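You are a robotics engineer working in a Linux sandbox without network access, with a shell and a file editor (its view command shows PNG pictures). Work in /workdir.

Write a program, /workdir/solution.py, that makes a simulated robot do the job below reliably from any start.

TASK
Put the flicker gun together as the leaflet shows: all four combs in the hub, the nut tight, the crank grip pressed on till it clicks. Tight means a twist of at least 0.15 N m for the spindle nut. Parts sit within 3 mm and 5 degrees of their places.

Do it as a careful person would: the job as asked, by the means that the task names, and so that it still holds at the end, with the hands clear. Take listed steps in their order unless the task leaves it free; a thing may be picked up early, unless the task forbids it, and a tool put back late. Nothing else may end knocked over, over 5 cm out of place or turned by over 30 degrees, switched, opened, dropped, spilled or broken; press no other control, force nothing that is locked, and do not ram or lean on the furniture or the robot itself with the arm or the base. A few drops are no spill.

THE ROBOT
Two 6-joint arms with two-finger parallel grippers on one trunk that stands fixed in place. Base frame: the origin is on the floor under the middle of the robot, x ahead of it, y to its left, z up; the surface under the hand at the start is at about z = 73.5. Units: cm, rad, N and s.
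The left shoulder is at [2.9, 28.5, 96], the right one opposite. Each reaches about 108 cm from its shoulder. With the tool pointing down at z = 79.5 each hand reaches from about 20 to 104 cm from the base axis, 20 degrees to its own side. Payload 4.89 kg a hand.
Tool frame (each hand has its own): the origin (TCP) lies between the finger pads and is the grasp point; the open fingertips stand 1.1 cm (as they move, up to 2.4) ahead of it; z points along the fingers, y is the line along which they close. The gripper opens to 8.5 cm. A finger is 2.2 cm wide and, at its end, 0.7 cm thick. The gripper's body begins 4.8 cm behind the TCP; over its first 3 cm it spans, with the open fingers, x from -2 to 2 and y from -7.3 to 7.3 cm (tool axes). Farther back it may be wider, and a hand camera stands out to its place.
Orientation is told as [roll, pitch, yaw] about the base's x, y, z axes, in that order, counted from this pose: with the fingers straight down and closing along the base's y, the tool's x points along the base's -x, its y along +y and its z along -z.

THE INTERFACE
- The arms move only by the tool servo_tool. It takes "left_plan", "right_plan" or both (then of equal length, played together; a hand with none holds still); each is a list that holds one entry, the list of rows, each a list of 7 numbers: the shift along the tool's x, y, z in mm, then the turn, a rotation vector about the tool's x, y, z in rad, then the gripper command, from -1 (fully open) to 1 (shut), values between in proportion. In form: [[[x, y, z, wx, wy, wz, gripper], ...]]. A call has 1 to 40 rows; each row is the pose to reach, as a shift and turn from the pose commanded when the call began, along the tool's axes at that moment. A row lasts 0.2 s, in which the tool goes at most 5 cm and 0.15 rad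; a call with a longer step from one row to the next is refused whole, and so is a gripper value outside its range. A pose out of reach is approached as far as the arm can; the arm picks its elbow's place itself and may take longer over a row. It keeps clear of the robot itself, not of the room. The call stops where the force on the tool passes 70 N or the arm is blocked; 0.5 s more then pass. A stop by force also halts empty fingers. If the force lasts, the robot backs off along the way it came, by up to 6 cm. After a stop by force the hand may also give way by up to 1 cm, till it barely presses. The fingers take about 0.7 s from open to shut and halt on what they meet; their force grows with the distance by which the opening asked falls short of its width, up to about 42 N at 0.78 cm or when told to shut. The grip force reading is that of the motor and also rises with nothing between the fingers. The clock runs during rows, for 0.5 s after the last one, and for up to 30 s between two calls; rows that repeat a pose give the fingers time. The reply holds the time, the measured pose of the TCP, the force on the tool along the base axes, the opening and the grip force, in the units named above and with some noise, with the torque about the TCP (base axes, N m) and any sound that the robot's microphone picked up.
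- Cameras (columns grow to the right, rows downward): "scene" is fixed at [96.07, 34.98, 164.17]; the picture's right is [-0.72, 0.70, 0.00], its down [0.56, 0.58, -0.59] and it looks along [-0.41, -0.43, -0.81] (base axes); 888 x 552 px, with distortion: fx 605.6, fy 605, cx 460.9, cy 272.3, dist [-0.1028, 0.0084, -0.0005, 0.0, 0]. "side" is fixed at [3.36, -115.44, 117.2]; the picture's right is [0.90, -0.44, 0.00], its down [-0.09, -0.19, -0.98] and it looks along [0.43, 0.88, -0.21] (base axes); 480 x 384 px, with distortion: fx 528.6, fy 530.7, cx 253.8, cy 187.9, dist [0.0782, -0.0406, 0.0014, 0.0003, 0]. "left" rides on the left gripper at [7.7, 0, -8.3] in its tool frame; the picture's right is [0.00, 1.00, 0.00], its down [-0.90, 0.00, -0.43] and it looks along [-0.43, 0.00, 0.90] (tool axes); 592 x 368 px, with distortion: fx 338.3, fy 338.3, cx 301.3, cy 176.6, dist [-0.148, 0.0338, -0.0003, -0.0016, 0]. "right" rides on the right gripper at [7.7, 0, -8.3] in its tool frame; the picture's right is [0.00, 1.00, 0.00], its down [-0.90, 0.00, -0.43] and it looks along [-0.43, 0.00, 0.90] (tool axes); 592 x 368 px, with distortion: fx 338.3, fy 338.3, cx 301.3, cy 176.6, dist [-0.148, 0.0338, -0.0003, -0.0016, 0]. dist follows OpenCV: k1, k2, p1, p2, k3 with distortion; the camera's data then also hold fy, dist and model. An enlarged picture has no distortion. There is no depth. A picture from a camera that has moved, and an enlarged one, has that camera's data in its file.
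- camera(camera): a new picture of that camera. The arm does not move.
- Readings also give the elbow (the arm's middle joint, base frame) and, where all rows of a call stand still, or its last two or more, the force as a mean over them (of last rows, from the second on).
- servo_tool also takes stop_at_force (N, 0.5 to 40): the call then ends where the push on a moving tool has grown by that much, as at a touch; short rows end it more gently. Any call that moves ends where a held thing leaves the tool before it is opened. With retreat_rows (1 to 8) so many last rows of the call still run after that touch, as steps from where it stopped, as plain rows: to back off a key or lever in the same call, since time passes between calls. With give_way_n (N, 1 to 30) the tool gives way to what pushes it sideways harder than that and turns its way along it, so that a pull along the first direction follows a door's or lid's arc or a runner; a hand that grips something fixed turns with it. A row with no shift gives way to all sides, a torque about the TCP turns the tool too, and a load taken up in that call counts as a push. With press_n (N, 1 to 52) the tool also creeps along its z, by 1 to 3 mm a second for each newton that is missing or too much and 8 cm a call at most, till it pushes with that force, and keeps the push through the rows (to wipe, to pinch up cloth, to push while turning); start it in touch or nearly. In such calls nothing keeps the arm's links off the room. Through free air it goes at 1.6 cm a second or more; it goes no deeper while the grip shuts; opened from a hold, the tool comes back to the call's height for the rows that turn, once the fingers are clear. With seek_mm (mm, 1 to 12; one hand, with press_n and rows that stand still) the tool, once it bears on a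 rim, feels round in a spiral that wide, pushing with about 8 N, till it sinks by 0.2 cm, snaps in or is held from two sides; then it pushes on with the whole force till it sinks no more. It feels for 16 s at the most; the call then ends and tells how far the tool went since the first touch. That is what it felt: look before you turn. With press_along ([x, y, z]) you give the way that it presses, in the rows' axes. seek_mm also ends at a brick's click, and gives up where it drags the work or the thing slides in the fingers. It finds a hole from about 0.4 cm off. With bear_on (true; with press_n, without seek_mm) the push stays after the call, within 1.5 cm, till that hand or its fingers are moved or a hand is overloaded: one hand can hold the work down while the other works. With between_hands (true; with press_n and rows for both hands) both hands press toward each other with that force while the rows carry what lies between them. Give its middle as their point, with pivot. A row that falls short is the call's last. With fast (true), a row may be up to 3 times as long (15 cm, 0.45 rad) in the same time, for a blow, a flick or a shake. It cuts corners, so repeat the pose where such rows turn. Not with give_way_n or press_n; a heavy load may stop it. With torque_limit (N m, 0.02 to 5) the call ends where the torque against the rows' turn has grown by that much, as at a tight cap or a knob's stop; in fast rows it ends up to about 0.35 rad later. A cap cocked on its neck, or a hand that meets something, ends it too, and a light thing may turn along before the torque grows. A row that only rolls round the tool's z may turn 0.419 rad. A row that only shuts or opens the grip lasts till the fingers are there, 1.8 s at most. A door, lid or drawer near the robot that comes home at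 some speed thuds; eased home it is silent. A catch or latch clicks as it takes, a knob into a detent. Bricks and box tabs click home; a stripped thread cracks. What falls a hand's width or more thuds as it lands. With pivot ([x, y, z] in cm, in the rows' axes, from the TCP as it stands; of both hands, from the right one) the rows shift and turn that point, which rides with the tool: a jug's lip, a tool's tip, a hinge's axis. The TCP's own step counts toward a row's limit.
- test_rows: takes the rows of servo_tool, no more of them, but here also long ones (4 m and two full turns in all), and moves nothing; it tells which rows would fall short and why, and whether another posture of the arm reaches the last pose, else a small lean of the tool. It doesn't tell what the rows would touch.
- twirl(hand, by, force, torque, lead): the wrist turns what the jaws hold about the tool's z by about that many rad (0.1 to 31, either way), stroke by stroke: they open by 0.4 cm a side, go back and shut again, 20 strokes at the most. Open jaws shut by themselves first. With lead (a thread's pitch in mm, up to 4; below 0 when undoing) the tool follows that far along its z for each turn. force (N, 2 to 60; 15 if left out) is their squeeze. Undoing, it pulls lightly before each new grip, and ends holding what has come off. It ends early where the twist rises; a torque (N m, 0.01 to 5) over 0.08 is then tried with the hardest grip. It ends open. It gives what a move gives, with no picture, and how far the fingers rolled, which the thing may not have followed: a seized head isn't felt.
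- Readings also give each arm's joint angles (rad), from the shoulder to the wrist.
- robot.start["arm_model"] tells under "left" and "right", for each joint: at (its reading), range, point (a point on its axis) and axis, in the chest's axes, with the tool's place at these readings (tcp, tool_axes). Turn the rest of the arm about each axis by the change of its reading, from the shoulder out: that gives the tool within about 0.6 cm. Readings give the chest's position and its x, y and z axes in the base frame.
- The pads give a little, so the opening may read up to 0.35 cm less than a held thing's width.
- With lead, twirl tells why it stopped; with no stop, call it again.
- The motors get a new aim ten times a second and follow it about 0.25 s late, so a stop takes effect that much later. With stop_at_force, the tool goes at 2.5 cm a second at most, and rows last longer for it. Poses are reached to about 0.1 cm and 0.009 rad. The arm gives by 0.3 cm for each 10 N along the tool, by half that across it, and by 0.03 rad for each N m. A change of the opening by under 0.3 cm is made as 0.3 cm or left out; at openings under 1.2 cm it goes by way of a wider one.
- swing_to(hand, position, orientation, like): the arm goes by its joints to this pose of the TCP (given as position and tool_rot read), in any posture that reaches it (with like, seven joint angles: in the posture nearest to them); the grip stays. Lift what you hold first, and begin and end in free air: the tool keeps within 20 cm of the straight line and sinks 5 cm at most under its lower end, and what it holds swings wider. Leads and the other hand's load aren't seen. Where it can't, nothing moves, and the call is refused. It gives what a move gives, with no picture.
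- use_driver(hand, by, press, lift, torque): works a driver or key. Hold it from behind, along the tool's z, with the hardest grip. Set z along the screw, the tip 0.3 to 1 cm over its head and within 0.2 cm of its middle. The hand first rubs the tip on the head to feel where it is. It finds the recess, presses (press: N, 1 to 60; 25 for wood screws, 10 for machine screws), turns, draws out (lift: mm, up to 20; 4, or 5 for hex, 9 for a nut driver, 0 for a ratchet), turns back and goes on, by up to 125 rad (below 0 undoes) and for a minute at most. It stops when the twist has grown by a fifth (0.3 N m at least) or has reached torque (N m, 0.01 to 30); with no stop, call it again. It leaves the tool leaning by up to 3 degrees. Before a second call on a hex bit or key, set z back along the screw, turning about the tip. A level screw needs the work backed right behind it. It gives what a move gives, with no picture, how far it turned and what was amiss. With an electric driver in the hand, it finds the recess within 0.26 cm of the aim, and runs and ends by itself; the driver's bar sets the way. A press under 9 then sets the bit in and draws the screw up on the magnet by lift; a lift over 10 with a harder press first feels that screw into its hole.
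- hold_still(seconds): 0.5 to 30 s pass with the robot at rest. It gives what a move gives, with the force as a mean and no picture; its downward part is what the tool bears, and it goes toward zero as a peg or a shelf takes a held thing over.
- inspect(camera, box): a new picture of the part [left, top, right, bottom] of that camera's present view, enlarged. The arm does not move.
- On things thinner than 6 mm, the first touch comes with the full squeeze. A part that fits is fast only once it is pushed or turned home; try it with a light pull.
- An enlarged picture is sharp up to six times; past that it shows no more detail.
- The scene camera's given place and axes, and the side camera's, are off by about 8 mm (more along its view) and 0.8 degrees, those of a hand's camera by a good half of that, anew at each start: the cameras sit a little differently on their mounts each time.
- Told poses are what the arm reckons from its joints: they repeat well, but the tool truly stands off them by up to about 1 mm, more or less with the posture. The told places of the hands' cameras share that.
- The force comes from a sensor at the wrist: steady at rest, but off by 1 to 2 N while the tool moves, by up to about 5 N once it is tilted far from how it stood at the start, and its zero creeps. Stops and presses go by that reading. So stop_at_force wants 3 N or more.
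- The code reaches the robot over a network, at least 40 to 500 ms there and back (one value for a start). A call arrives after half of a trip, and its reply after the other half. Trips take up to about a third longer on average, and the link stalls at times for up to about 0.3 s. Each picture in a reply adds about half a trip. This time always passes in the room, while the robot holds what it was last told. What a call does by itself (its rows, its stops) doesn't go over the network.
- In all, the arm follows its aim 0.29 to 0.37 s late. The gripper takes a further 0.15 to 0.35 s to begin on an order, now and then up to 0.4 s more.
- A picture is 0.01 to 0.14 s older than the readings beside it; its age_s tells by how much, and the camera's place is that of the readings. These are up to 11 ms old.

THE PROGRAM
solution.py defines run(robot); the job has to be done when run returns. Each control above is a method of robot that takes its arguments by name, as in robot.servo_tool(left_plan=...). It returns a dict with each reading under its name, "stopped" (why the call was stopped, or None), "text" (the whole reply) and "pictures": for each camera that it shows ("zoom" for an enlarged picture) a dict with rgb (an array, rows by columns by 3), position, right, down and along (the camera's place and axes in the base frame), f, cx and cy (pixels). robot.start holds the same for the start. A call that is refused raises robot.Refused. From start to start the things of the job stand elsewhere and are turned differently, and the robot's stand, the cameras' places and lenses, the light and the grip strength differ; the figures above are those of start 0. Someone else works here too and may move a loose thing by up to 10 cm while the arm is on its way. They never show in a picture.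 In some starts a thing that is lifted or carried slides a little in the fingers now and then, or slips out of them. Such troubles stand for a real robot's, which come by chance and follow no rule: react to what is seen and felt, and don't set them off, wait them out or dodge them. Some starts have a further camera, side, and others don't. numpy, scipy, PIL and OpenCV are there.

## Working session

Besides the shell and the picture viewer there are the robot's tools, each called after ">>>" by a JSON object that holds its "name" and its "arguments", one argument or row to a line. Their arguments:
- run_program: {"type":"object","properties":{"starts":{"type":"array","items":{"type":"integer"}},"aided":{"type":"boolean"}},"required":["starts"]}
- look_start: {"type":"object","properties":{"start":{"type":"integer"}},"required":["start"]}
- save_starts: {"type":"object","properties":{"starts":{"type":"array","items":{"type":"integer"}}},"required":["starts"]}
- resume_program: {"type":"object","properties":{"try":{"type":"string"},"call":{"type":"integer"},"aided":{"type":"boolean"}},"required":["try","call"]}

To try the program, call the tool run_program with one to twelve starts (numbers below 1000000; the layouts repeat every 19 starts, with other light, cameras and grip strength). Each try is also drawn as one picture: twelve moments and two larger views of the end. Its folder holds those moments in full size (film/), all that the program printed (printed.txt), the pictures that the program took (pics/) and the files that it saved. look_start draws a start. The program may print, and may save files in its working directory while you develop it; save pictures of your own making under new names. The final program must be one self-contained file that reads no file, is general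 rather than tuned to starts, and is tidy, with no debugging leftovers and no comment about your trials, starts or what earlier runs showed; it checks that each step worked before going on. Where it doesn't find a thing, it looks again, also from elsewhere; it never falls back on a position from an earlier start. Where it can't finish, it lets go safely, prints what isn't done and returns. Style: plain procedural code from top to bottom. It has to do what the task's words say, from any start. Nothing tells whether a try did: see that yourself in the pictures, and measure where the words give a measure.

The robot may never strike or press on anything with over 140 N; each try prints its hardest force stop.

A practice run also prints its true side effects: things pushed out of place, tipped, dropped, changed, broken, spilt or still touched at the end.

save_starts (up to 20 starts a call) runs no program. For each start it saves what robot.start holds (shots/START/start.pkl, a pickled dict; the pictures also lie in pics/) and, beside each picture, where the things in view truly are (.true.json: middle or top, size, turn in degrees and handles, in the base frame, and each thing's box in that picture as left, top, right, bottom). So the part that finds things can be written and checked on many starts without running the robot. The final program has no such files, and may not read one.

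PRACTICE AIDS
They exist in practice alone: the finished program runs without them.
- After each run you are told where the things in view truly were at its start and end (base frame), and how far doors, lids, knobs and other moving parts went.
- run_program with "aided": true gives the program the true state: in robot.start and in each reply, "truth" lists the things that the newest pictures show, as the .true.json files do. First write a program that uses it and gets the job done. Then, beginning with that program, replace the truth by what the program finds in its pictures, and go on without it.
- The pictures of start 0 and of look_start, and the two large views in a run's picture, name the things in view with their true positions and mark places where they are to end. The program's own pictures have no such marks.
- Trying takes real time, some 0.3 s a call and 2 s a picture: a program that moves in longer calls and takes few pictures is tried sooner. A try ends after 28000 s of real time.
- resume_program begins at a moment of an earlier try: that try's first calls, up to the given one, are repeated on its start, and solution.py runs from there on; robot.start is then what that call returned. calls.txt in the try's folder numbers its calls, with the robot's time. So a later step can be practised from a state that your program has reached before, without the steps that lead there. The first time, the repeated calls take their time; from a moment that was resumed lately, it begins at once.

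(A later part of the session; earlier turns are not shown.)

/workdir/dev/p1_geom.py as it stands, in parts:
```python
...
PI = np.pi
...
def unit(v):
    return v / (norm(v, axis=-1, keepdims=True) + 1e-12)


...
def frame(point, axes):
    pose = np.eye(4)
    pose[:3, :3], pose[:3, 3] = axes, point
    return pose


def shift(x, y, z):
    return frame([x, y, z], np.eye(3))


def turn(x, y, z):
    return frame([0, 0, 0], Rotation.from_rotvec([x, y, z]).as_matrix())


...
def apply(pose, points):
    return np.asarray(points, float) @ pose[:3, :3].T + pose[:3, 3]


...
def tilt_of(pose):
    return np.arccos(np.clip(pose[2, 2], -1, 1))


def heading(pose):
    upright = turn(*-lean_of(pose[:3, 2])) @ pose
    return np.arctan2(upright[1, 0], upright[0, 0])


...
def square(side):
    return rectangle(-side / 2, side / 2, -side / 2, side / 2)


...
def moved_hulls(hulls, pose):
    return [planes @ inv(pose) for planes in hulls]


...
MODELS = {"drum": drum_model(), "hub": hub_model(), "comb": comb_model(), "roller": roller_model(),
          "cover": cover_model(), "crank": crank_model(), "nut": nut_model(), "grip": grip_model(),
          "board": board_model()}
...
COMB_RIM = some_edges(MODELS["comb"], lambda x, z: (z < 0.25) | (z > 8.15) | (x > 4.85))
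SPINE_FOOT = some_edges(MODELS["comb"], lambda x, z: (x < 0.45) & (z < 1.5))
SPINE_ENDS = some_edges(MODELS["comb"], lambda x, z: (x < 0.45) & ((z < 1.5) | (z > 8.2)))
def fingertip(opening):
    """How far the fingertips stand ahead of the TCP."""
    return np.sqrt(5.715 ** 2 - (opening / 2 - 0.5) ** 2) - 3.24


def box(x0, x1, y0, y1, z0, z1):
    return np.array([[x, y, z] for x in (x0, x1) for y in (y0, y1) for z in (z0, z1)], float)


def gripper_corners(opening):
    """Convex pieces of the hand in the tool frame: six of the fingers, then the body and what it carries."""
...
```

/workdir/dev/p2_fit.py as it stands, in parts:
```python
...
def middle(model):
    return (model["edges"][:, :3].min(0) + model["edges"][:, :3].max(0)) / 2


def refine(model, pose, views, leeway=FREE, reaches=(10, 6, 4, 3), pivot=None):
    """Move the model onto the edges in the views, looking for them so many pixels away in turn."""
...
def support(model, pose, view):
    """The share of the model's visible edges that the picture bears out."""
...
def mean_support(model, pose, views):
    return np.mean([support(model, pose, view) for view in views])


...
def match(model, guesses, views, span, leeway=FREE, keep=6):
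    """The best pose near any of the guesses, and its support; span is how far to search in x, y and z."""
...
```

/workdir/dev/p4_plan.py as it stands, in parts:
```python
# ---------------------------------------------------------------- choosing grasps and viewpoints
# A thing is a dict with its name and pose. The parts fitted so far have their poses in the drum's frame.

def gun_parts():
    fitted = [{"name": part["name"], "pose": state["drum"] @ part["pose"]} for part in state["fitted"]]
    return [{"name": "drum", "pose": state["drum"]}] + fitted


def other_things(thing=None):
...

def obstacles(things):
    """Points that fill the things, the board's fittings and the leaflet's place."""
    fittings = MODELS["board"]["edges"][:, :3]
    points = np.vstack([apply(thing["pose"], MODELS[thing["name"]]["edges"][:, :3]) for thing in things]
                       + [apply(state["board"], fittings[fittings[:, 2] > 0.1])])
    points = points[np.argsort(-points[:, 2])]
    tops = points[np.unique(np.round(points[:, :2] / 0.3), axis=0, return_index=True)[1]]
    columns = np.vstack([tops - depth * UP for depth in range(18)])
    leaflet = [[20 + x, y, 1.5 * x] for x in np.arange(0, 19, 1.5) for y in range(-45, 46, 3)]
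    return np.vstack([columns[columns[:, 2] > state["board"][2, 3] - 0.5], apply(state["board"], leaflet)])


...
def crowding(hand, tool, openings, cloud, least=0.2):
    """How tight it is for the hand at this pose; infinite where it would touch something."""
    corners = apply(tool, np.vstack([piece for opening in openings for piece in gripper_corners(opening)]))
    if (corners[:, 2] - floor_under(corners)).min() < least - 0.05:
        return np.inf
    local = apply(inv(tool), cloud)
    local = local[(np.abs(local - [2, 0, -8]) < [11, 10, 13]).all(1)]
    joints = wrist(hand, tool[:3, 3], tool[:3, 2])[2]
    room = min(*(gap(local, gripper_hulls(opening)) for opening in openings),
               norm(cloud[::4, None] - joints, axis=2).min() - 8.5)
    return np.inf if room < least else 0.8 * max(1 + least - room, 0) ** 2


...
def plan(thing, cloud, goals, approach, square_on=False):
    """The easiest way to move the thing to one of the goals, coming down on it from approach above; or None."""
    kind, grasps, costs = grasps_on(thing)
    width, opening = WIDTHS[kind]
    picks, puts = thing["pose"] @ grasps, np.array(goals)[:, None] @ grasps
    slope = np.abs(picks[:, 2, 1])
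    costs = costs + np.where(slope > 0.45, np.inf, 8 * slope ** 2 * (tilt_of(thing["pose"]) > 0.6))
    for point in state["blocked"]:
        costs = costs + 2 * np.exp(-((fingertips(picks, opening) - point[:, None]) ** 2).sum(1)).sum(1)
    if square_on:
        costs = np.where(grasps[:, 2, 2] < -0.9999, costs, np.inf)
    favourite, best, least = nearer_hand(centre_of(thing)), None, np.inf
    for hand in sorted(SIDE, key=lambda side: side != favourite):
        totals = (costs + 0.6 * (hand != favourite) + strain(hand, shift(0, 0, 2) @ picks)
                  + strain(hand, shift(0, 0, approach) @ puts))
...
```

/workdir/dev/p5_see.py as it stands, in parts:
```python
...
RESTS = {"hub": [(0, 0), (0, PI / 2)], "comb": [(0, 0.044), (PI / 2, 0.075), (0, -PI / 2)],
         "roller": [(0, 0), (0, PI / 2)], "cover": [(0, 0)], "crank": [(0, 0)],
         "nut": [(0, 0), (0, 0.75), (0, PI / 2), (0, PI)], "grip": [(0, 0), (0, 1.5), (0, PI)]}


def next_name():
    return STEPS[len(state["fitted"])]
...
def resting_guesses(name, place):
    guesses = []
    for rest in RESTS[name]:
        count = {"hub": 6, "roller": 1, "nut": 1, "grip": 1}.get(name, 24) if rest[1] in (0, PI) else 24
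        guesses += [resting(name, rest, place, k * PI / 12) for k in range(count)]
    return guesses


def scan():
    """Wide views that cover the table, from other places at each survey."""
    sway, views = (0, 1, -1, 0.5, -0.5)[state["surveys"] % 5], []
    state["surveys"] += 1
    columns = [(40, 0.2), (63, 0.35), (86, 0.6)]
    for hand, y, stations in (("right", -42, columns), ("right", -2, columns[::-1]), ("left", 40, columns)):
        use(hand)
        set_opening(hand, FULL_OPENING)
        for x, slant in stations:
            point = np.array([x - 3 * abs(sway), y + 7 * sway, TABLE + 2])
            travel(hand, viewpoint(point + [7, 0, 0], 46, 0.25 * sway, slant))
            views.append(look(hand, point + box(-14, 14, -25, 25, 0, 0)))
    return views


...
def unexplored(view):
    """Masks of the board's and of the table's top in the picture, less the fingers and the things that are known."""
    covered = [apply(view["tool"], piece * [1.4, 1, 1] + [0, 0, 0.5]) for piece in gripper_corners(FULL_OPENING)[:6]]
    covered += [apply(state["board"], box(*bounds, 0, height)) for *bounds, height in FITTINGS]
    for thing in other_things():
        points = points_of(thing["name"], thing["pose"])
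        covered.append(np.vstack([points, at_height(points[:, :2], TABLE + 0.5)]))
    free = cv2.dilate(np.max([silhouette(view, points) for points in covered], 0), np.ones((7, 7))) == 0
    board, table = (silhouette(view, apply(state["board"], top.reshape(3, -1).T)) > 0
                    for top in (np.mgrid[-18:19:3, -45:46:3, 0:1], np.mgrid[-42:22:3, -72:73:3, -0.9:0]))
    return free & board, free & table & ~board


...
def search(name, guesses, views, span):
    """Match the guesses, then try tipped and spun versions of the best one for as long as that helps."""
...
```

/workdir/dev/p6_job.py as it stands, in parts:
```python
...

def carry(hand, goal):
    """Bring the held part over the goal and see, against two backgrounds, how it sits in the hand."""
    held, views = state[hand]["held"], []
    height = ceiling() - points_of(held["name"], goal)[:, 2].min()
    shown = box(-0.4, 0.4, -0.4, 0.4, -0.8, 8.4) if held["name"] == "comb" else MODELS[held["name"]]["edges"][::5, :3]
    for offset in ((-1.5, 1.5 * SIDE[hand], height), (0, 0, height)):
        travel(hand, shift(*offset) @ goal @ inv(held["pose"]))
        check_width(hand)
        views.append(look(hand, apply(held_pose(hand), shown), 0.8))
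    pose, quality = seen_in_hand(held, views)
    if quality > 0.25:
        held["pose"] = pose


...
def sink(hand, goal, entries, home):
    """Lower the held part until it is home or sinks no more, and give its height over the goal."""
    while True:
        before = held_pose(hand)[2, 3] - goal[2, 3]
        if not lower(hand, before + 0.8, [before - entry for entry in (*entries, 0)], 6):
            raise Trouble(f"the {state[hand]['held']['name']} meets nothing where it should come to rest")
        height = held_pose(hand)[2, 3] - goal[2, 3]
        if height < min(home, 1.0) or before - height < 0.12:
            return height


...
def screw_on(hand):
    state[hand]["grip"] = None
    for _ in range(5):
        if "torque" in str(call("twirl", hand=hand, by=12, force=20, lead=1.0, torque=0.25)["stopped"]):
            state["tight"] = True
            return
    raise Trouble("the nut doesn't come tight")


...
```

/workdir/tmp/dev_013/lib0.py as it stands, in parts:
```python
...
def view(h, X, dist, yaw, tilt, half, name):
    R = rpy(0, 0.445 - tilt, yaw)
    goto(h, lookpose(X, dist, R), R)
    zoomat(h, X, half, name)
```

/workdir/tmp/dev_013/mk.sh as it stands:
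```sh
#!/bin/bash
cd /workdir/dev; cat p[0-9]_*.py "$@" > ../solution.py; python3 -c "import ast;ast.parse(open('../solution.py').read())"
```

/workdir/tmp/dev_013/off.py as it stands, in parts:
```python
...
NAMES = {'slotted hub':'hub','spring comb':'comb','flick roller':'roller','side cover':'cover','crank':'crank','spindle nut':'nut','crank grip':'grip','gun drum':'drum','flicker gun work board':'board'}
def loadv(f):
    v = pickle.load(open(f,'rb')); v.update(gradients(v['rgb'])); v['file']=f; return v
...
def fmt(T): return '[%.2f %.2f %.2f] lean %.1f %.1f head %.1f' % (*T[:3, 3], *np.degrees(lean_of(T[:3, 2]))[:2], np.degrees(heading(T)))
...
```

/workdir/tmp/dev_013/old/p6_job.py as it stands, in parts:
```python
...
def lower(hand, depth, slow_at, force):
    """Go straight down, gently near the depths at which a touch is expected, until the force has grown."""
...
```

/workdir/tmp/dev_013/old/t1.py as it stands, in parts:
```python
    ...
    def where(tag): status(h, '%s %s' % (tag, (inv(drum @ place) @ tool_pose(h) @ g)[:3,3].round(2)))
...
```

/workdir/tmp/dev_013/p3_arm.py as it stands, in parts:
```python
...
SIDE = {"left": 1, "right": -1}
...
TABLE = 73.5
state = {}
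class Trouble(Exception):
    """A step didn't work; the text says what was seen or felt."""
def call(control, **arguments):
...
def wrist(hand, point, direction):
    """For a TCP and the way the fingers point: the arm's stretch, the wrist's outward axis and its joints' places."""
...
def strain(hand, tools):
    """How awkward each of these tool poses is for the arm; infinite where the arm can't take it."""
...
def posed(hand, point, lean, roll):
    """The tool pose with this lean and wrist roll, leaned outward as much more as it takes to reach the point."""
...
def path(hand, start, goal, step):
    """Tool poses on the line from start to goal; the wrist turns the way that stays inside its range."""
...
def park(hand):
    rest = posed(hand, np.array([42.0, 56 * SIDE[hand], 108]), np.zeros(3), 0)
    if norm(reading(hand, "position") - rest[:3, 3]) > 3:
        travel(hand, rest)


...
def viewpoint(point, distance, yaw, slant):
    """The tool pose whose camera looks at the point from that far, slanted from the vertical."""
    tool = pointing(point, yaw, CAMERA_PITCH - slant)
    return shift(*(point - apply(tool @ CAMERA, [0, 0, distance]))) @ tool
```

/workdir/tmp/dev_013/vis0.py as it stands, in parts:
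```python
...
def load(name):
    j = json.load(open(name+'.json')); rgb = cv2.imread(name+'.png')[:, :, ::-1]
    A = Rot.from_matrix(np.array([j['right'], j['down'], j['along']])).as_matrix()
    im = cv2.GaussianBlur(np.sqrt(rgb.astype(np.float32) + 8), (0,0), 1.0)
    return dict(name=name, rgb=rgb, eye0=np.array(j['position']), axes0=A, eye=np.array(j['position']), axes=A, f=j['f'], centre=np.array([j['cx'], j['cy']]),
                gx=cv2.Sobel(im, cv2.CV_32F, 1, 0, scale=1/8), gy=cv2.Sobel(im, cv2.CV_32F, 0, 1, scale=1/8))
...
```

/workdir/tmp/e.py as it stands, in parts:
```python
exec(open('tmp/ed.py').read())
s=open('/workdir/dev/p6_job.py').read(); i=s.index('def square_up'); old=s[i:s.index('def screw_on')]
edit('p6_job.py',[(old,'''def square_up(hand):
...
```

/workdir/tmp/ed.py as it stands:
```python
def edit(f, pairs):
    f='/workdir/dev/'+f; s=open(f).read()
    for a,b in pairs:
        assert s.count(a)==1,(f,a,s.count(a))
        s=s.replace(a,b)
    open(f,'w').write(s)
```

View /workdir/tmp/m.png

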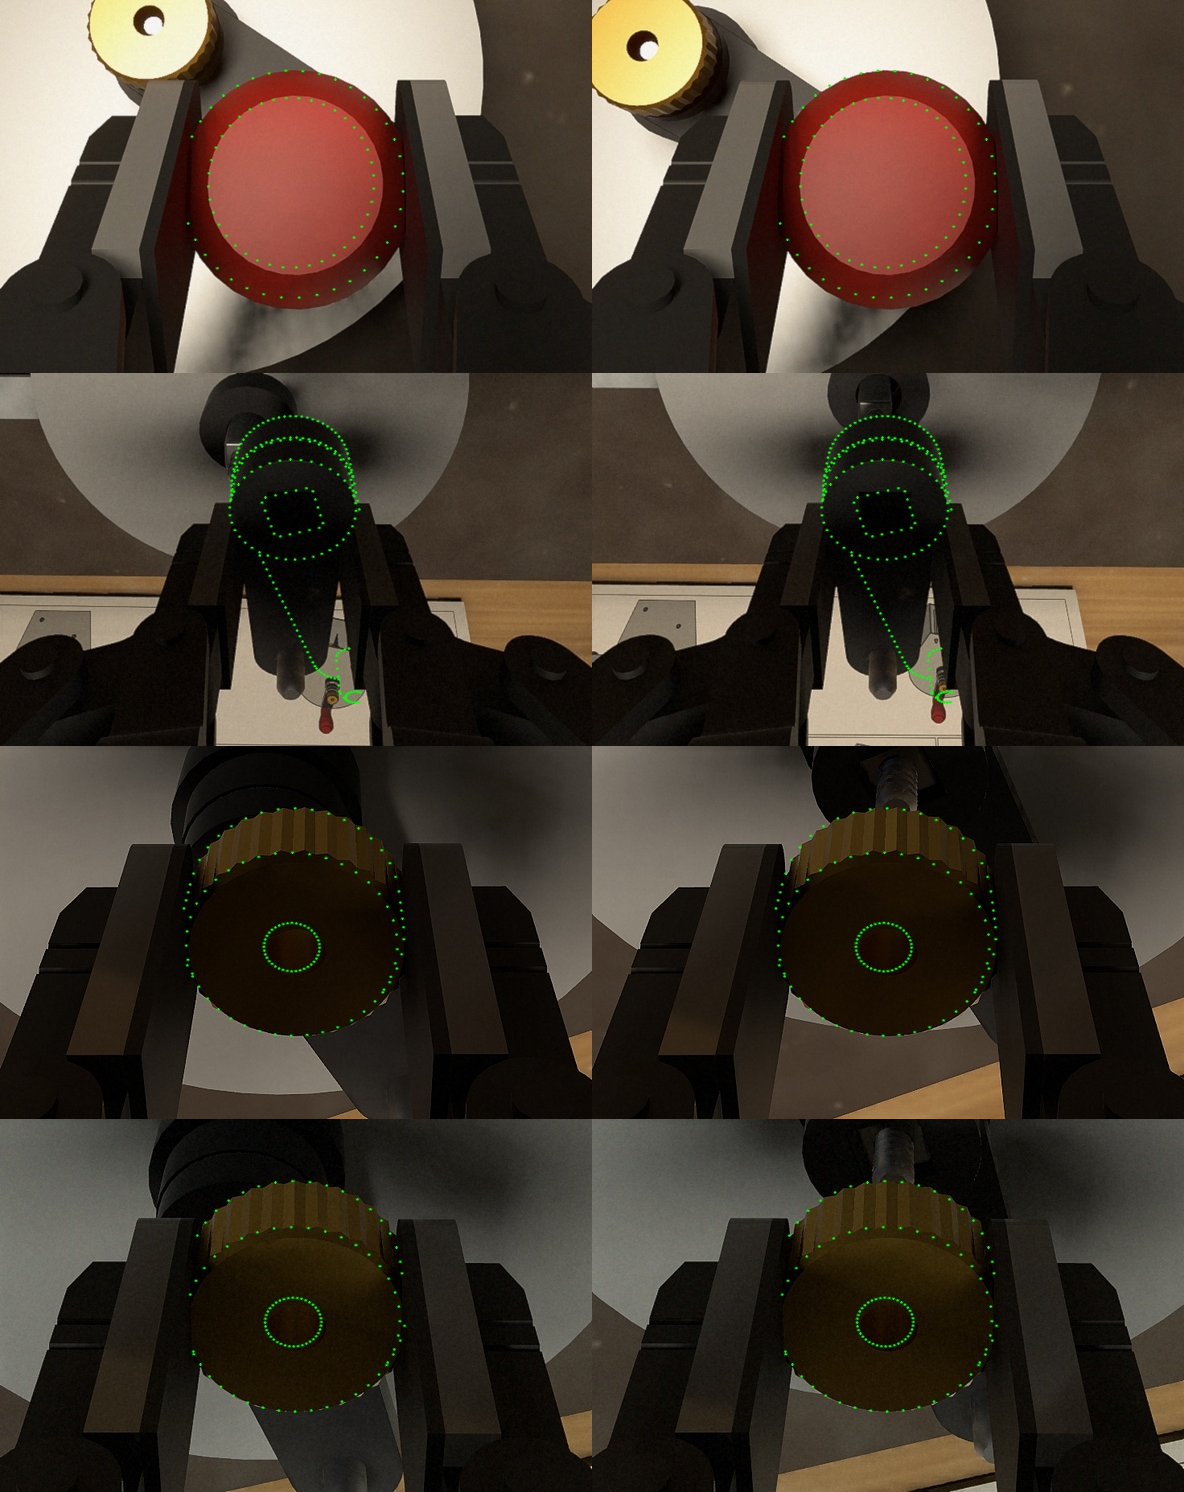

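```bash
cd /workdir; cat > tmp/evhold.py <<'E'
exec(open('dev/off.py').read())
from multiprocessing import Pool
if len(sys.argv)>3: exec(open(sys.argv[3]).read())
kinds=sys.argv[1].split(',')
pairs=[]
for d in sorted(glob.glob(sys.argv[2])):
    fs=sorted(glob.glob(d+'/v*_carry.pkl'))
    i=0
    while i<len(fs)-1:
        a,b=fs[i],fs[i+1]
        if int(os.path.basename(b)[1:4])-int(os.path.basename(a)[1:4])==1: pairs.append((a,b)); i+=2
        else: i+=1
def one(p):
    h=pickle.load(open(p[1],'rb'))['held']
    if h['kind'] not in kinds: return None
    vs=[loadv(f) for f in p]; pose,q=seen_in_hand(h,vs); P=vs[1]['tool']@pose; m=MODELS[h['name']]; c=apply(P,middle(m))
    ts=[t for t in vs[1]['truth'] if NAMES.get(t['name'])==h['name']]
    if not ts: return None
    t=min(ts,key=lambda t:norm(np.array(t['centre'])-c))
    return '%s %s %-6s q %.2f err %s tilt %.1f/%d head %.1f/%d  chg %s'%(p[0].split('/')[1][-2:],os.path.basename(p[1])[:4],h['kind'],q,np.round(c-t['centre'],2),np.degrees(tilt_of(P)),t['tilt'],np.degrees(heading(P)),t['yaw'],fmt(inv(h['pose'])@pose))
with Pool(2) as pool:
    for r in sorted(filter(None,pool.map(one,pairs)),key=lambda r:r[8:14]): print(r)
E
cat > tmp/new_hold.py <<'E'
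def seen_in_hand(held, views):
    model, kind, axis = MODELS[held["name"]], held["kind"], held["pose"][:3, 2]
    across = unit(np.cross([0, 1, 0], axis))
    pinch = frame([0, 0, fingertip(held["width"]) - 1], np.c_[across, np.cross(axis, across), axis])
    views = [{**view, "camera": inv(view["tool"] @ pinch) @ view["camera"],
              "blockers": moved_hulls(view["blockers"], inv(view["tool"] @ pinch))} for view in views]
    spin, steps = (0.1, range(-6, 7)) if kind in ("hub", "spine", "cover", "crank") else (0.002, [0])
    swing = 0.02 if kind == "nut" else 0.05
    start = inv(pinch) @ held["pose"]
    leeway = np.array([0.002, 0.002, spin, 0.005, 0.03, 0.005])
    poses = [refine(model, shift(0, y, 0) @ start @ turn(0, 0, 0.04 * k), views, leeway, (5, 3)) for y in (-0.1, 0, 0.1) for k in steps]
    pose = max(poses, key=lambda pose: mean_support(model, pose, views) - 2 * heading(inv(start) @ pose) ** 2)
    model, found = {"comb": SPINE_ENDS, "spine": COMB_RIM}.get(kind, model), []
    for slide in np.arange(-0.2, 2.5, 0.2):
        leeway = np.array([0.005, swing, spin, 0.1 if kind == "spine" else 0.007 + 0.03 * abs(slide), 0.02, 0.2])
        for angle in np.linspace(-0.21, 0.21, 15):
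            slid = refine(model, shift(0, 0, -slide) @ turn(0, angle, 0) @ pose, views, leeway, (5, 3), np.zeros(3))
            bonus = 0.5 * mean_support(SPINE_FOOT, slid, views) if kind == "comb" else 0
            found.append((mean_support(model, slid, views) + bonus - 0.03 * abs(slide) - (0.1 * angle / swing) ** 2, slid, leeway))
    _, pose, leeway = max(found, key=lambda entry: entry[0])
    pose = refine(model, pose, views, leeway, (3, 3), np.zeros(3))
    quality = mean_support(model, pose, views)
    if kind != "comb":
        other, better = match(model, [pose, start], views, (0.6, 0.2, 0.9), np.array([0.005, swing, spin, 0.1, 0.1, 0.2]))
        if better > quality + 0.1:
            pose, quality = other, better
    return pinch @ pose, quality
E
time python3 tmp/evhold.py grip,nut,crank 'runs/018_start*' > tmp/h_old.txt; python3 tmp/evhold.py grip,nut,crank 'runs/018_start*' tmp/new_hold.py > tmp/h_new.txt; cut -c1-80 tmp/h_old.txt > tmp/a; cut -c15-80 tmp/h_new.txt > tmp/b; paste tmp/a tmp/b
```

```text
50 v172 crank  q 0.58 err [-0.1   0.08  0.1 ] tilt 3.5/3 head 0.2/0  chg [-0.11 	 q 0.58 err [-0.1   0.08  0.1 ] tilt 3.5/3 head 0.2/0  chg [-0.11 
51 v102 crank  q 0.57 err [ 0.07 -0.09 -0.07] tilt 0.6/0 head 0.6/0  chg [0.01 -	 q 0.57 err [ 0.07 -0.09 -0.07] tilt 0.6/0 head 0.6/0  chg [0.01 -
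52 v102 crank  q 0.54 err [-0.09  0.05  0.04] tilt 0.9/1 head 1.3/1  chg [-0.00 	 q 0.54 err [-0.09  0.05  0.04] tilt 0.9/1 head 1.3/1  chg [-0.00 
53 v124 crank  q 0.61 err [ 0.01  0.   -0.08] tilt 0.3/0 head -1.5/0  chg [0.00 	 q 0.61 err [ 0.01  0.   -0.08] tilt 0.3/0 head -1.5/0  chg [0.00 
54 v154 crank  q 0.59 err [-0.02 -0.01 -0.01] tilt 0.3/0 head 0.9/0  chg [0.02 -	 q 0.59 err [-0.02 -0.01 -0.01] tilt 0.3/0 head 0.9/0  chg [0.02 -
55 v401 crank  q 0.62 err [-0.13  0.05  0.16] tilt 4.4/4 head 0.1/0  chg [-0.09 	 q 0.62 err [-0.13  0.05  0.16] tilt 4.4/4 head 0.1/0  chg [-0.09 
55 v404 crank  q 0.49 err [-0.24  0.93  0.26] tilt 1.1/2 head 16.7/0  chg [0.02 	 q 0.62 err [-0.16  0.11  0.15] tilt 2.9/2 head 0.6/0  chg [-0.05 
55 v407 crank  q 0.62 err [-0.11  0.14  0.08] tilt 2.2/2 head -15.8/-16  chg [-0	 q 0.48 err [0.02 1.04 0.18] tilt 0.7/2 head 1.9/-16  chg [0.01 -0
56 v110 crank  q 0.62 err [-0.18 -0.02  0.02] tilt 0.3/1 head 1.4/1  chg [-0.00 	 q 0.62 err [-0.18 -0.02  0.02] tilt 0.3/1 head 1.4/1  chg [-0.00 
57 v104 crank  q 0.80 err [ 0.11 -0.03 -0.08] tilt 0.7/1 head -0.9/-2  chg [-0.0	 q 0.80 err [ 0.11 -0.03 -0.08] tilt 0.7/1 head -0.9/-2  chg [-0.0
58 v102 crank  q 0.64 err [ 0.05 -0.    0.1 ] tilt 0.7/1 head 0.5/0  chg [0.00 -	 q 0.64 err [ 0.05 -0.    0.1 ] tilt 0.7/1 head 0.5/0  chg [0.00 -
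58 v105 crank  q 0.60 err [ 0.05 -0.01  0.13] tilt 0.2/0 head -0.2/0  chg [0.00 	 q 0.60 err [ 0.05 -0.01  0.13] tilt 0.2/0 head -0.2/0  chg [0.00 
59 v104 crank  q 0.76 err [-0.1  -0.05  0.08] tilt 0.5/0 head -0.8/-1  chg [-0.0	 q 0.76 err [-0.1  -0.05  0.08] tilt 0.5/0 head -0.8/-1  chg [-0.0
60 v218 crank  q 0.65 err [-0.04 -0.05 -0.03] tilt 0.2/0 head -0.8/0  chg [-0.01	 q 0.65 err [-0.04 -0.05 -0.03] tilt 0.2/0 head -0.8/0  chg [-0.01
61 v104 crank  q 0.61 err [ 0.01 -0.06 -0.06] tilt 0.6/0 head 1.7/1  chg [0.01 -	 q 0.61 err [ 0.01 -0.06 -0.06] tilt 0.6/0 head 1.7/1  chg [0.01 -
50 v190 grip   q 0.83 err [-0.16 -0.02 -0.06] tilt 4.8/3 head 29.2/53  chg [0.30	 q 0.83 err [-0.16 -0.02 -0.06] tilt 4.8/3 head 29.2/53  chg [0.30
51 v120 grip   q 0.84 err [ 0.05 -0.05  0.01] tilt 1.3/1 head 105.1/174  chg [-0	 q 0.84 err [ 0.05 -0.05  0.01] tilt 1.3/1 head 105.1/174  chg [-0
52 v148 grip   q 0.83 err [-0.09  0.02 -0.05] tilt 3.7/3 head 14.5/-138  chg [0.	 q 0.83 err [-0.09  0.02 -0.05] tilt 3.7/3 head 14.5/-138  chg [0.
53 v149 grip   q 0.82 err [ 0.06  0.16 -0.  ] tilt 1.4/1 head 13.9/81  chg [0.13	 q 0.82 err [ 0.06  0.16 -0.  ] tilt 1.4/1 head 13.9/81  chg [0.13
54 v190 grip   q 0.86 err [ 0.09  0.04 -0.23] tilt 0.2/1 head 14.1/106  chg [0.0	 q 0.86 err [ 0.09  0.04 -0.23] tilt 0.2/1 head 14.1/106  chg [0.0
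55 v461 grip   q 0.37 err [-0.14  0.07 -0.41] tilt 2.8/1 head 120.5/-135  chg [0	 q 0.89 err [ 0.02 -0.06  0.18] tilt 0.5/1 head 120.5/-135  chg [-
56 v128 grip   q 0.75 err [-0.02 -0.09  0.1 ] tilt 1.5/1 head 89.0/179  chg [0.0	 q 0.75 err [-0.02 -0.09  0.1 ] tilt 1.5/1 head 89.0/179  chg [0.0
57 v122 grip   q 0.85 err [ 0.03  0.03 -0.11] tilt 0.4/1 head 134.2/-136  chg [0	 q 0.85 err [ 0.03  0.03 -0.11] tilt 0.4/1 head 134.2/-136  chg [0
58 v139 grip   q 0.80 err [ 0.04 -0.01  0.05] tilt 0.6/1 head 15.7/128  chg [0.0	 q 0.80 err [ 0.04 -0.01  0.05] tilt 0.6/1 head 15.7/128  chg [0.0
59 v122 grip   q 0.87 err [ 0.03  0.05 -0.05] tilt 0.3/1 head 119.5/158  chg [-0	 q 0.87 err [ 0.03  0.05 -0.05] tilt 0.3/1 head 119.5/158  chg [-0
60 v252 grip   q 0.88 err [-0.07 -0.02  0.01] tilt 1.6/0 head 12.7/37  chg [0.08	 q 0.88 err [-0.07 -0.02  0.01] tilt 1.6/0 head 12.7/37  chg [0.08
61 v122 grip   q 0.65 err [-0.07 -0.01  0.1 ] tilt 1.3/0 head 29.9/120  chg [0.0	 q 0.78 err [0.01 0.02 0.07] tilt 0.3/0 head 29.9/120  chg [0.13 0
50 v180 nut    q 0.62 err [-0.1   0.03  0.08] tilt 0.3/1 head 15.2/-50  chg [-0.	 q 0.62 err [-0.1   0.03  0.08] tilt 0.3/1 head 15.2/-50  chg [-0.
51 v110 nut    q 0.65 err [ 0.05 -0.13 -0.04] tilt 0.5/0 head -45.2/-108  chg [0	 q 0.64 err [ 0.05 -0.13 -0.04] tilt 0.5/0 head -45.2/-108  chg [0
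52 v110 nut    q 0.60 err [-0.07  0.06  0.04] tilt 1.3/1 head -73.6/-35  chg [-0	 q 0.59 err [-0.06  0.06  0.04] tilt 1.1/1 head -73.6/-35  chg [0.
53 v134 nut    q 0.66 err [ 0.13  0.   -0.08] tilt 0.6/1 head -30.1/133  chg [0.	 q 0.64 err [ 0.14 -0.   -0.09] tilt 0.7/1 head -30.1/133  chg [0.
53 v141 nut    q 0.71 err [-0.02  0.15 -0.05] tilt 0.1/0 head -46.4/116  chg [-0	 q 0.70 err [-0.02  0.15 -0.05] tilt 0.1/0 head -46.4/116  chg [-0
54 v180 nut    q 0.62 err [ 0.16 -0.11 -0.14] tilt 0.6/0 head 0.8/-34  chg [-0.0	 q 0.73 err [ 0.08 -0.07 -0.03] tilt 0.4/0 head 0.8/-34  chg [-0.1
55 v451 nut    q 0.52 err [-0.03  0.1  -0.  ] tilt 0.6/2 head 150.4/-83  chg [-0	 q 0.54 err [-0.03  0.1  -0.  ] tilt 0.6/2 head 150.4/-83  chg [-0
56 v118 nut    q 0.72 err [-0.13  0.02 -0.04] tilt 0.5/0 head 46.0/-28  chg [-0.	 q 0.72 err [-0.13  0.02 -0.04] tilt 0.5/0 head 46.0/-28  chg [-0.
57 v112 nut    q 0.60 err [ 0.22 -0.06 -0.14] tilt 1.5/1 head 89.8/161  chg [-0.	 q 0.74 err [ 0.11 -0.   -0.  ] tilt 0.3/1 head 89.8/161  chg [0.0
58 v113 nut    q 0.43 err [ 0.13 -0.12 -0.15] tilt 5.8/0 head -30.1/27  chg [0.1	 q 0.65 err [ 0.09 -0.05 -0.05] tilt 0.8/0 head -30.1/27  chg [0.0
59 v112 nut    q 0.74 err [-0.07 -0.03  0.08] tilt 0.3/0 head -15.2/-159  chg [-	 q 0.74 err [-0.07 -0.03  0.08] tilt 0.3/0 head -15.2/-159  chg [-
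60 v226 nut    q 0.63 err [-0.14 -0.01  0.16] tilt 1.1/0 head -150.8/-23  chg [-	 q 0.63 err [-0.14 -0.01  0.16] tilt 1.1/0 head -150.8/-23  chg [-
61 v112 nut    q 0.47 err [ 0.17 -0.19 -0.21] tilt 5.8/1 head -164.2/-39  chg [-	 q 0.59 err [ 0.11 -0.14 -0.11] tilt 0.5/1 head -164.2/-39  chg [-
real	0m28.722s
user	0m54.708s
sys	0m0.504s
```

```bash
cd /workdir; sed 's/quality + 0.1:/quality + 0.03:/' tmp/new_hold.py > tmp/new_hold2.py; K=grip,nut,crank,hub,roller,cover,spine; python3 tmp/evhold.py $K 'runs/01[4-8]_start*' > tmp/h_old.txt; python3 tmp/evhold.py $K 'runs/01[4-8]_start*' tmp/new_hold.py > tmp/h_new.txt;  python3 tmp/evhold.py $K 'runs/01[4-8]_start*' tmp/new_hold2.py > tmp/h_new2.txt; python3 - <<'E'
import re,numpy as np,collections
F=[open(f'tmp/h_{n}.txt').read().splitlines() for n in ('old','new','new2')]
for L in F:
    R=collections.defaultdict(list)
    for l in L:
        m=re.search(r'(\w+) +q (\S+) err \[(.*?)\] tilt (\S+)/(\d+)',l)
        if 'v407' in l or 'v404' in l: continue
        R[m[1]].append([float(m[2]),*map(float,m[3].split()),float(m[4])-float(m[5])])
    print({k:(len(v),np.round(np.mean(v,0)[0],2),np.sqrt(np.mean(np.square(v),0))[1:].round(2).tolist()) for k,v in R.items()})
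for a,b,c in zip(*F):
    if a[9:14].strip() in('hub','rolle','cover','spine') and a[:60]!=c[:60]: print(a[:72],'|',c[15:72])
E
```

```text
{'cover': (12, np.float64(0.86), [0.09, 0.08, 0.07, 0.33]), 'crank': (13, np.float64(0.63), [0.09, 0.05, 0.08, 0.42]), 'grip': (12, np.float64(0.78), [0.08, 0.06, 0.15, 1.06]), 'hub': (16, np.float64(0.83), [0.07, 0.06, 0.1, 63.25]), 'nut': (13, np.float64(0.61), [0.12, 0.1, 0.11, 2.18]), 'roller': (12, np.float64(0.67), [0.05, 0.05, 0.11, 0.49]), 'spine': (1, np.float64(0.8), [0.01, 0.07, 0.11, 174.7])}
{'cover': (12, np.float64(0.86), [0.09, 0.08, 0.07, 0.33]), 'crank': (13, np.float64(0.63), [0.09, 0.05, 0.08, 0.42]), 'grip': (12, np.float64(0.83), [0.07, 0.06, 0.1, 0.86]), 'hub': (16, np.float64(0.83), [0.07, 0.06, 0.1, 63.25]), 'nut': (13, np.float64(0.66), [0.09, 0.08, 0.07, 0.67]), 'roller': (12, np.float64(0.67), [0.05, 0.05, 0.11, 0.49]), 'spine': (1, np.float64(0.8), [0.01, 0.07, 0.11, 174.7])}
{'cover': (12, np.float64(0.86), [0.09, 0.08, 0.07, 0.33]), 'crank': (13, np.float64(0.64), [0.07, 0.05, 0.08, 0.38]), 'grip': (12, np.float64(0.85), [0.07, 0.06, 0.1, 0.67]), 'hub': (16, np.float64(0.84), [0.07, 0.06, 0.1, 63.3]), 'nut': (13, np.float64(0.68), [0.07, 0.08, 0.06, 0.62]), 'roller': (12, np.float64(0.68), [0.05, 0.05, 0.11, 0.48]), 'spine': (1, np.float64(0.8), [0.01, 0.07, 0.11, 174.7])}
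```

```bash
cd /workdir; grep -A14 "v113" runs/018_start58/log.txt | cut -c1-420 | head -40; echo; grep -h "twirl" runs/018_start5[01]/log.txt | cut -c1-400
```

```text
[1041|1087|c455]    hold q 0.43 [0.18 -0.05 -0.23] lean 0.6 -6.0 head -0.0 w 2.68 believed [65.83 -4.22 90.05] [([65.7, -4.1, 90.2], 27.0, 0)] v113 cpu 1
[1041|1090|c456]    check_seat gun q 0.70 change [-0.01 0.01 -0.00] lean -0.0 0.0 head 0.0 v114
[1050|1101|c458]    lower True [0.00 -0.04 0.50] lean 0.1 -0.3 head 0.0 F [-1.   0.6  1.3] w 2.68
[1050|1191|c459]    > twirl ['fingers rolled: 12.008', 'strokes: 5'] 
[1095|1291|c460]    > twirl ['fingers rolled: 12.008', 'strokes: 5'] 
[1148|1387|c461]    > twirl ['fingers rolled: 12.008', 'strokes: 5'] 
[1202|1457|c462]    > twirl ['fingers rolled: 6.475', 'strokes: 3', 'stopped: the grip shut on nothing'] 
[1245|1463|c463]    > twirl ['fingers rolled: 0.0', 'strokes: 0', 'stopped: the jaws are shut, and hold nothing'] 
[1248|1463|c463] TROUBLE the nut doesn't come tight < screw_on<place_part<install<assemble<run
[1293|1495|c487]    find_gun gun q 0.61 change [-0.14 0.18 0.04] lean -0.0 0.0 head 1.0 v119
[1293|1497|c487]    find_gun gun q 0.63 change [-0.15 0.18 0.04] lean 0.0 -0.0 head 1.0 v119
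[1308|1507|c491]    inspect_gun gun q 0.75 change [-0.05 -0.12 -0.03] lean -0.0 0.0 head -0.8 v125
[1308|1508|c491]    inspect_gun gun q 0.80 change [-0.05 -0.11 -0.03] lean -0.0 0.0 head -0.8 v125
[1308|1509|c491]      again hub q 0.00 [0.00 0.00 -0.00] lean 0.0 -0.0 head 0.0 
[1308|1509|c491]    measured nut q 0.82 [-0.03 0.05 -0.02] lean -0.4 -0.2 head 0.0 [([65.4, -3.9, 87.6], 96.0, 0)]

[1506|1303|c596]    > twirl ['fingers rolled: 12.008', 'strokes: 5'] 
[1550|1385|c597]    > twirl ['fingers rolled: 12.008', 'strokes: 5'] 
[1603|1463|c598]    > twirl ['fingers rolled: 12.008', 'strokes: 5'] 
[1656|1514|c599]    > twirl ['fingers rolled: 3.648', 'strokes: 3', 'stopped: the twist at the wrist rose to the torque asked for'] 
[819|867|c391]    > twirl ['fingers rolled: 12.008', 'strokes: 5'] 
[861|953|c392]    > twirl ['fingers rolled: 12.008', 'strokes: 5'] 
[913|1043|c393]    > twirl ['fingers rolled: 12.008', 'strokes: 5'] 
[963|1109|c394]    > twirl ['fingers rolled: 4.206', 'strokes: 4', 'stopped: the twist at the wrist rose to the torque asked for'] 
```

```bash
cd /workdir; cp -r dev tmp/dev_018; python3 - <<'E'
exec(open('tmp/ed.py').read())
s=open('dev/p6_job.py').read()
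a=s.index('def seen_in_hand'); b=s.index('def carry(')
new='''def spun_in_hand(model, pose, views, spin):
    """The pose in the pinch's frame, corrected across the pads and, if it can spin there, about the part's axis."""
    leeway, steps = np.array([0.002, 0.002, spin, 0.005, 0.03, 0.005]), range(-6, 7) if spin > 0.01 else [0]
    guesses = [shift(0, y, 0) @ pose @ turn(0, 0, 0.04 * k) for y in (-0.1, 0, 0.1) for k in steps]
    return max((refine(model, guess, views, leeway, (5, 3)) for guess in guesses),
               key=lambda spun: mean_support(model, spun, views) - 2 * heading(inv(pose) @ spun) ** 2)


def seen_in_hand(held, views):
    """The held part's pose in the tool frame, allowing that it has slid or swung between the pads; and its support."""
    model, kind, axis = MODELS[held["name"]], held["kind"], held["pose"][:3, 2]
    across = unit(np.cross([0, 1, 0], axis))
    pinch = frame([0, 0, fingertip(held["width"]) - 1], np.c_[across, np.cross(axis, across), axis])
    views = [{**view, "camera": inv(view["tool"] @ pinch) @ view["camera"],
              "blockers": moved_hulls(view["blockers"], inv(view["tool"] @ pinch))} for view in views]
    spin, swing = 0.1 if kind in ("hub", "spine", "cover", "crank") else 0.002, 0.02 if kind == "nut" else 0.05
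    pose = spun_in_hand(model, inv(pinch) @ held["pose"], views, spin)
    model, found = {"comb": SPINE_ENDS, "spine": COMB_RIM}.get(kind, model), []
    for slide in np.arange(-0.2, 2.5, 0.2):
        leeway = np.array([0.005, swing, spin, 0.1 if kind == "spine" else 0.007 + 0.03 * abs(slide), 0.02, 0.2])
        for angle in np.linspace(-0.21, 0.21, 15):
            slid = refine(model, shift(0, 0, -slide) @ turn(0, angle, 0) @ pose, views, leeway, (5, 3), np.zeros(3))
            score = mean_support(model, slid, views) - 0.03 * abs(slide) - (0.1 * angle / swing) ** 2
            found.append((score + (0.5 * mean_support(SPINE_FOOT, slid, views) if kind == "comb" else 0), slid, leeway))
    _, pose, leeway = max(found, key=lambda entry: entry[0])
    pose = refine(model, pose, views, leeway, (3, 3), np.zeros(3))
    quality = mean_support(model, pose, views)
    if kind != "comb":
        leeway = np.array([0.005, swing, spin, 0.1, 0.1, 0.2])
        other, better = match(model, [pose, inv(pinch) @ held["pose"]], views, (0.6, 0.2, 0.9), leeway)
        if better > quality + 0.03:
            pose, quality = other, better
    return pinch @ pose, quality


'''
open('dev/p6_job.py','w').write(s[:a]+new+s[b:])
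edit('p6_job.py',[
("lower(hand, before + 0.8,","lower(hand, before + 2.0,"),
('''        if "torque" in str(call("twirl", hand=hand, by=12, force=20, lead=1.0, torque=0.25)["stopped"]):
            state["tight"] = True
            return
    raise Trouble("the nut doesn't come tight")
''','''        stopped = call("twirl", hand=hand, by=12, force=20, lead=1.0, torque=0.25)["stopped"]
        if stopped:
            break
    if "torque" not in str(stopped):
        raise Trouble(f"the nut doesn't come tight: {stopped or 'it turns on and on'}")
    state["tight"] = True
'''),
])
edit('p4_plan.py',[
('''def obstacles(things):''','''def wall_gap(points):
    """How far the points are from the bounds of the room round the table."""
    local = apply(inv(state["board"]), points)[:, :2]
    return min((local - ROOM[0]).min(), (ROOM[1] - local).min())


def obstacles(things):'''),
('''               norm(cloud[::4, None] - joints, axis=2).min() - 8.5)''',
 '''               norm(cloud[::4, None] - joints, axis=2).min() - 8.5, wall_gap(corners), wall_gap(joints) - 6.5)'''),
("np.where(slope > 0.45,","np.where(slope > 0.72,"),
('''in the drum's frame.

def gun_parts''','''in the drum's frame.

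# The least and the greatest x and y, in the board's frame, that are free: the table stands in a corner of the room.
ROOM = np.array([[-150, -92], [45, 78]])


def gun_parts'''),
])
edit('p5_see.py',[
('''"grip": [(0, 0), (0, 1.5), (0, PI)]}
''','''"grip": [(0, 0), (0, 1.5), (0, PI)]}
# The ways in which a part can lean on something.
LEANS = {"comb": [(PI / 2, -1.15), (PI / 2, -0.6), (PI / 2, 1.1), (0.7, 0), (-0.7, 0)], "roller": [(0, 0.8)]}
'''),
('''    for rest in RESTS[name]:
        count =''','''    for rest in RESTS[name] + LEANS.get(name, []):
        count ='''),
('''    columns = [(40, 0.2), (63, 0.35), (86, 0.6)]
    for hand, y, stations in (("right", -42, columns), ("right", -2, columns[::-1]), ("left", 40, columns)):''',
'''    columns, middle_y = [(40, 0.2), (63, 0.35), (86, 0.6)], state["board"][1, 3] if "drum" in state else 0
    for hand, y, stations in (("right", -47, columns), ("right", -2, columns[::-1]), ("left", 42, columns)):'''),
("y + 7 * sway, TABLE + 2","middle_y + y + 6 * sway, TABLE + 2"),
("box(-14, 14, -25, 25, 0, 0)","box(-14, 14, -29, 29, 0, 0)"),
("np.mgrid[-42:22:3, -72:73:3, -0.9:0]","np.mgrid[-44:23:3, -75:76:3, -0.9:0]"),
])
E
python3 - <<'E'
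exec(open('/workdir/dev/off.py').read())
for h in SIDE: state[h]={'shoulder':np.array([6.,42*SIDE[h],96])}
for by in (-9,11):
  state['board']=shift(75,by,74.4)
  for my in (0,by):
    for hand,y in (("right",-47),("right",-2),("left",42)):
        g=[];s=[]
        for sway in ((0,1,-1,.5,-.5) if my else (0,1,-1)):
            for x,sl in [(40, 0.2), (63, 0.35), (86, 0.6)]:
                t=viewpoint(np.array([x-3*abs(sway)+7,my+y+6*sway,TABLE+2]),46,.25*sway,sl)
                J=wrist(hand,t[:3,3],t[:3,2])[2]; g.append(min(wall_gap(J)-6.5,wall_gap(apply(t,np.vstack(gripper_corners(8.5)))))); s.append(strain(hand,t))
        print(by,my,hand,y,'gap %.1f'%min(g),np.round(s,1))
  t=posed('left',np.array([42.,56,108]),np.zeros(3),0); print('park',wall_gap(wrist('left',t[:3,3],t[:3,2])[2])-6.5,wall_gap(apply(t,np.vstack(gripper_corners(8.5)))))
E
```

```text
-9 0 right -47 gap 34.9 [0.2 0.  0.1 0.2 0.  0.1 0.2 0.  0.1]
-9 0 right -2 gap 39.5 [0.2 0.  0.1 0.2 0.  0.1 0.2 0.  0.1]
-9 0 left 42 gap 6.6 [0.2 0.  0.1 0.2 0.  0.1 0.2 0.  0.1]
-9 -9 right -47 gap 28.1 [0.2 0.  0.1 0.2 0.  0.1 0.2 0.  0.1 0.2 0.  0.1 0.2 0.  0.1]
-9 -9 right -2 gap 39.5 [0.2 0.  0.1 0.2 0.  0.1 0.2 0.  0.1 0.2 0.  0.1 0.2 0.  0.1]
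-9 -9 left 42 gap 12.7 [0.2 0.  0.1 0.2 0.  0.1 0.2 0.  0.1 0.2 0.  0.1 0.2 0.  0.1]
park 3.1042258998856767 6.172828558150783
11 0 right -47 gap 14.9 [0.2 0.  0.1 0.2 0.  0.1 0.2 0.  0.1]
11 0 right -2 gap 39.5 [0.2 0.  0.1 0.2 0.  0.1 0.2 0.  0.1]
11 0 left 42 gap 26.6 [0.2 0.  0.1 0.2 0.  0.1 0.2 0.  0.1]
11 11 right -47 gap 22.8 [0.2 0.  0.1 0.2 0.  0.1 0.2 0.  0.1 0.2 0.  0.1 0.2 0.  0.1]
11 11 right -2 gap 39.5 [0.2 0.  0.3 0.2 0.  0.1 0.2 0.  0.1 0.2 0.  0.2 0.2 0.  0.1]
11 11 left 42 gap 18.3 [0.2 0.  0.1 0.2 0.  0.1 0.2 0.  0.1 0.2 0.  0.1 0.2 0.  0.1]
park 23.104225899885677 26.172828558150783
```

```bash
cd /workdir; python3 - <<'E'
exec(open('tmp/ed.py').read())
edit('p3_arm.py',[("[42.0, 56 * SIDE[hand], 108]","[40.0, 53 * SIDE[hand], 108]")])
E
dev/mk.sh dbg.py; python3 tmp/evhold.py grip,nut,crank 'runs/018_start5[58]' | cut -c1-80
```

```text
55 v401 crank  q 0.69 err [-0.04  0.05  0.05] tilt 3.6/4 head 0.2/0  chg [0.02 0
55 v404 crank  q 0.67 err [-0.07  0.11  0.06] tilt 2.4/2 head 0.5/0  chg [0.04 -
55 v407 crank  q 0.48 err [0.02 1.04 0.18] tilt 0.7/2 head 1.9/-16  chg [0.01 -0
58 v102 crank  q 0.64 err [ 0.05 -0.    0.1 ] tilt 0.7/1 head 0.5/0  chg [0.00 -
58 v105 crank  q 0.60 err [ 0.05 -0.01  0.13] tilt 0.2/0 head -0.2/0  chg [0.00 
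55 v461 grip   q 0.89 err [ 0.02 -0.06  0.18] tilt 0.5/1 head 120.5/-135  chg [-
58 v139 grip   q 0.85 err [0.06 0.01 0.05] tilt 0.8/1 head 15.6/128  chg [0.03 -
55 v451 nut    q 0.57 err [-0.11  0.12  0.09] tilt 0.5/2 head 150.4/-83  chg [0.
58 v113 nut    q 0.73 err [ 0.02 -0.    0.04] tilt 0.1/0 head -30.1/27  chg [-0.
```

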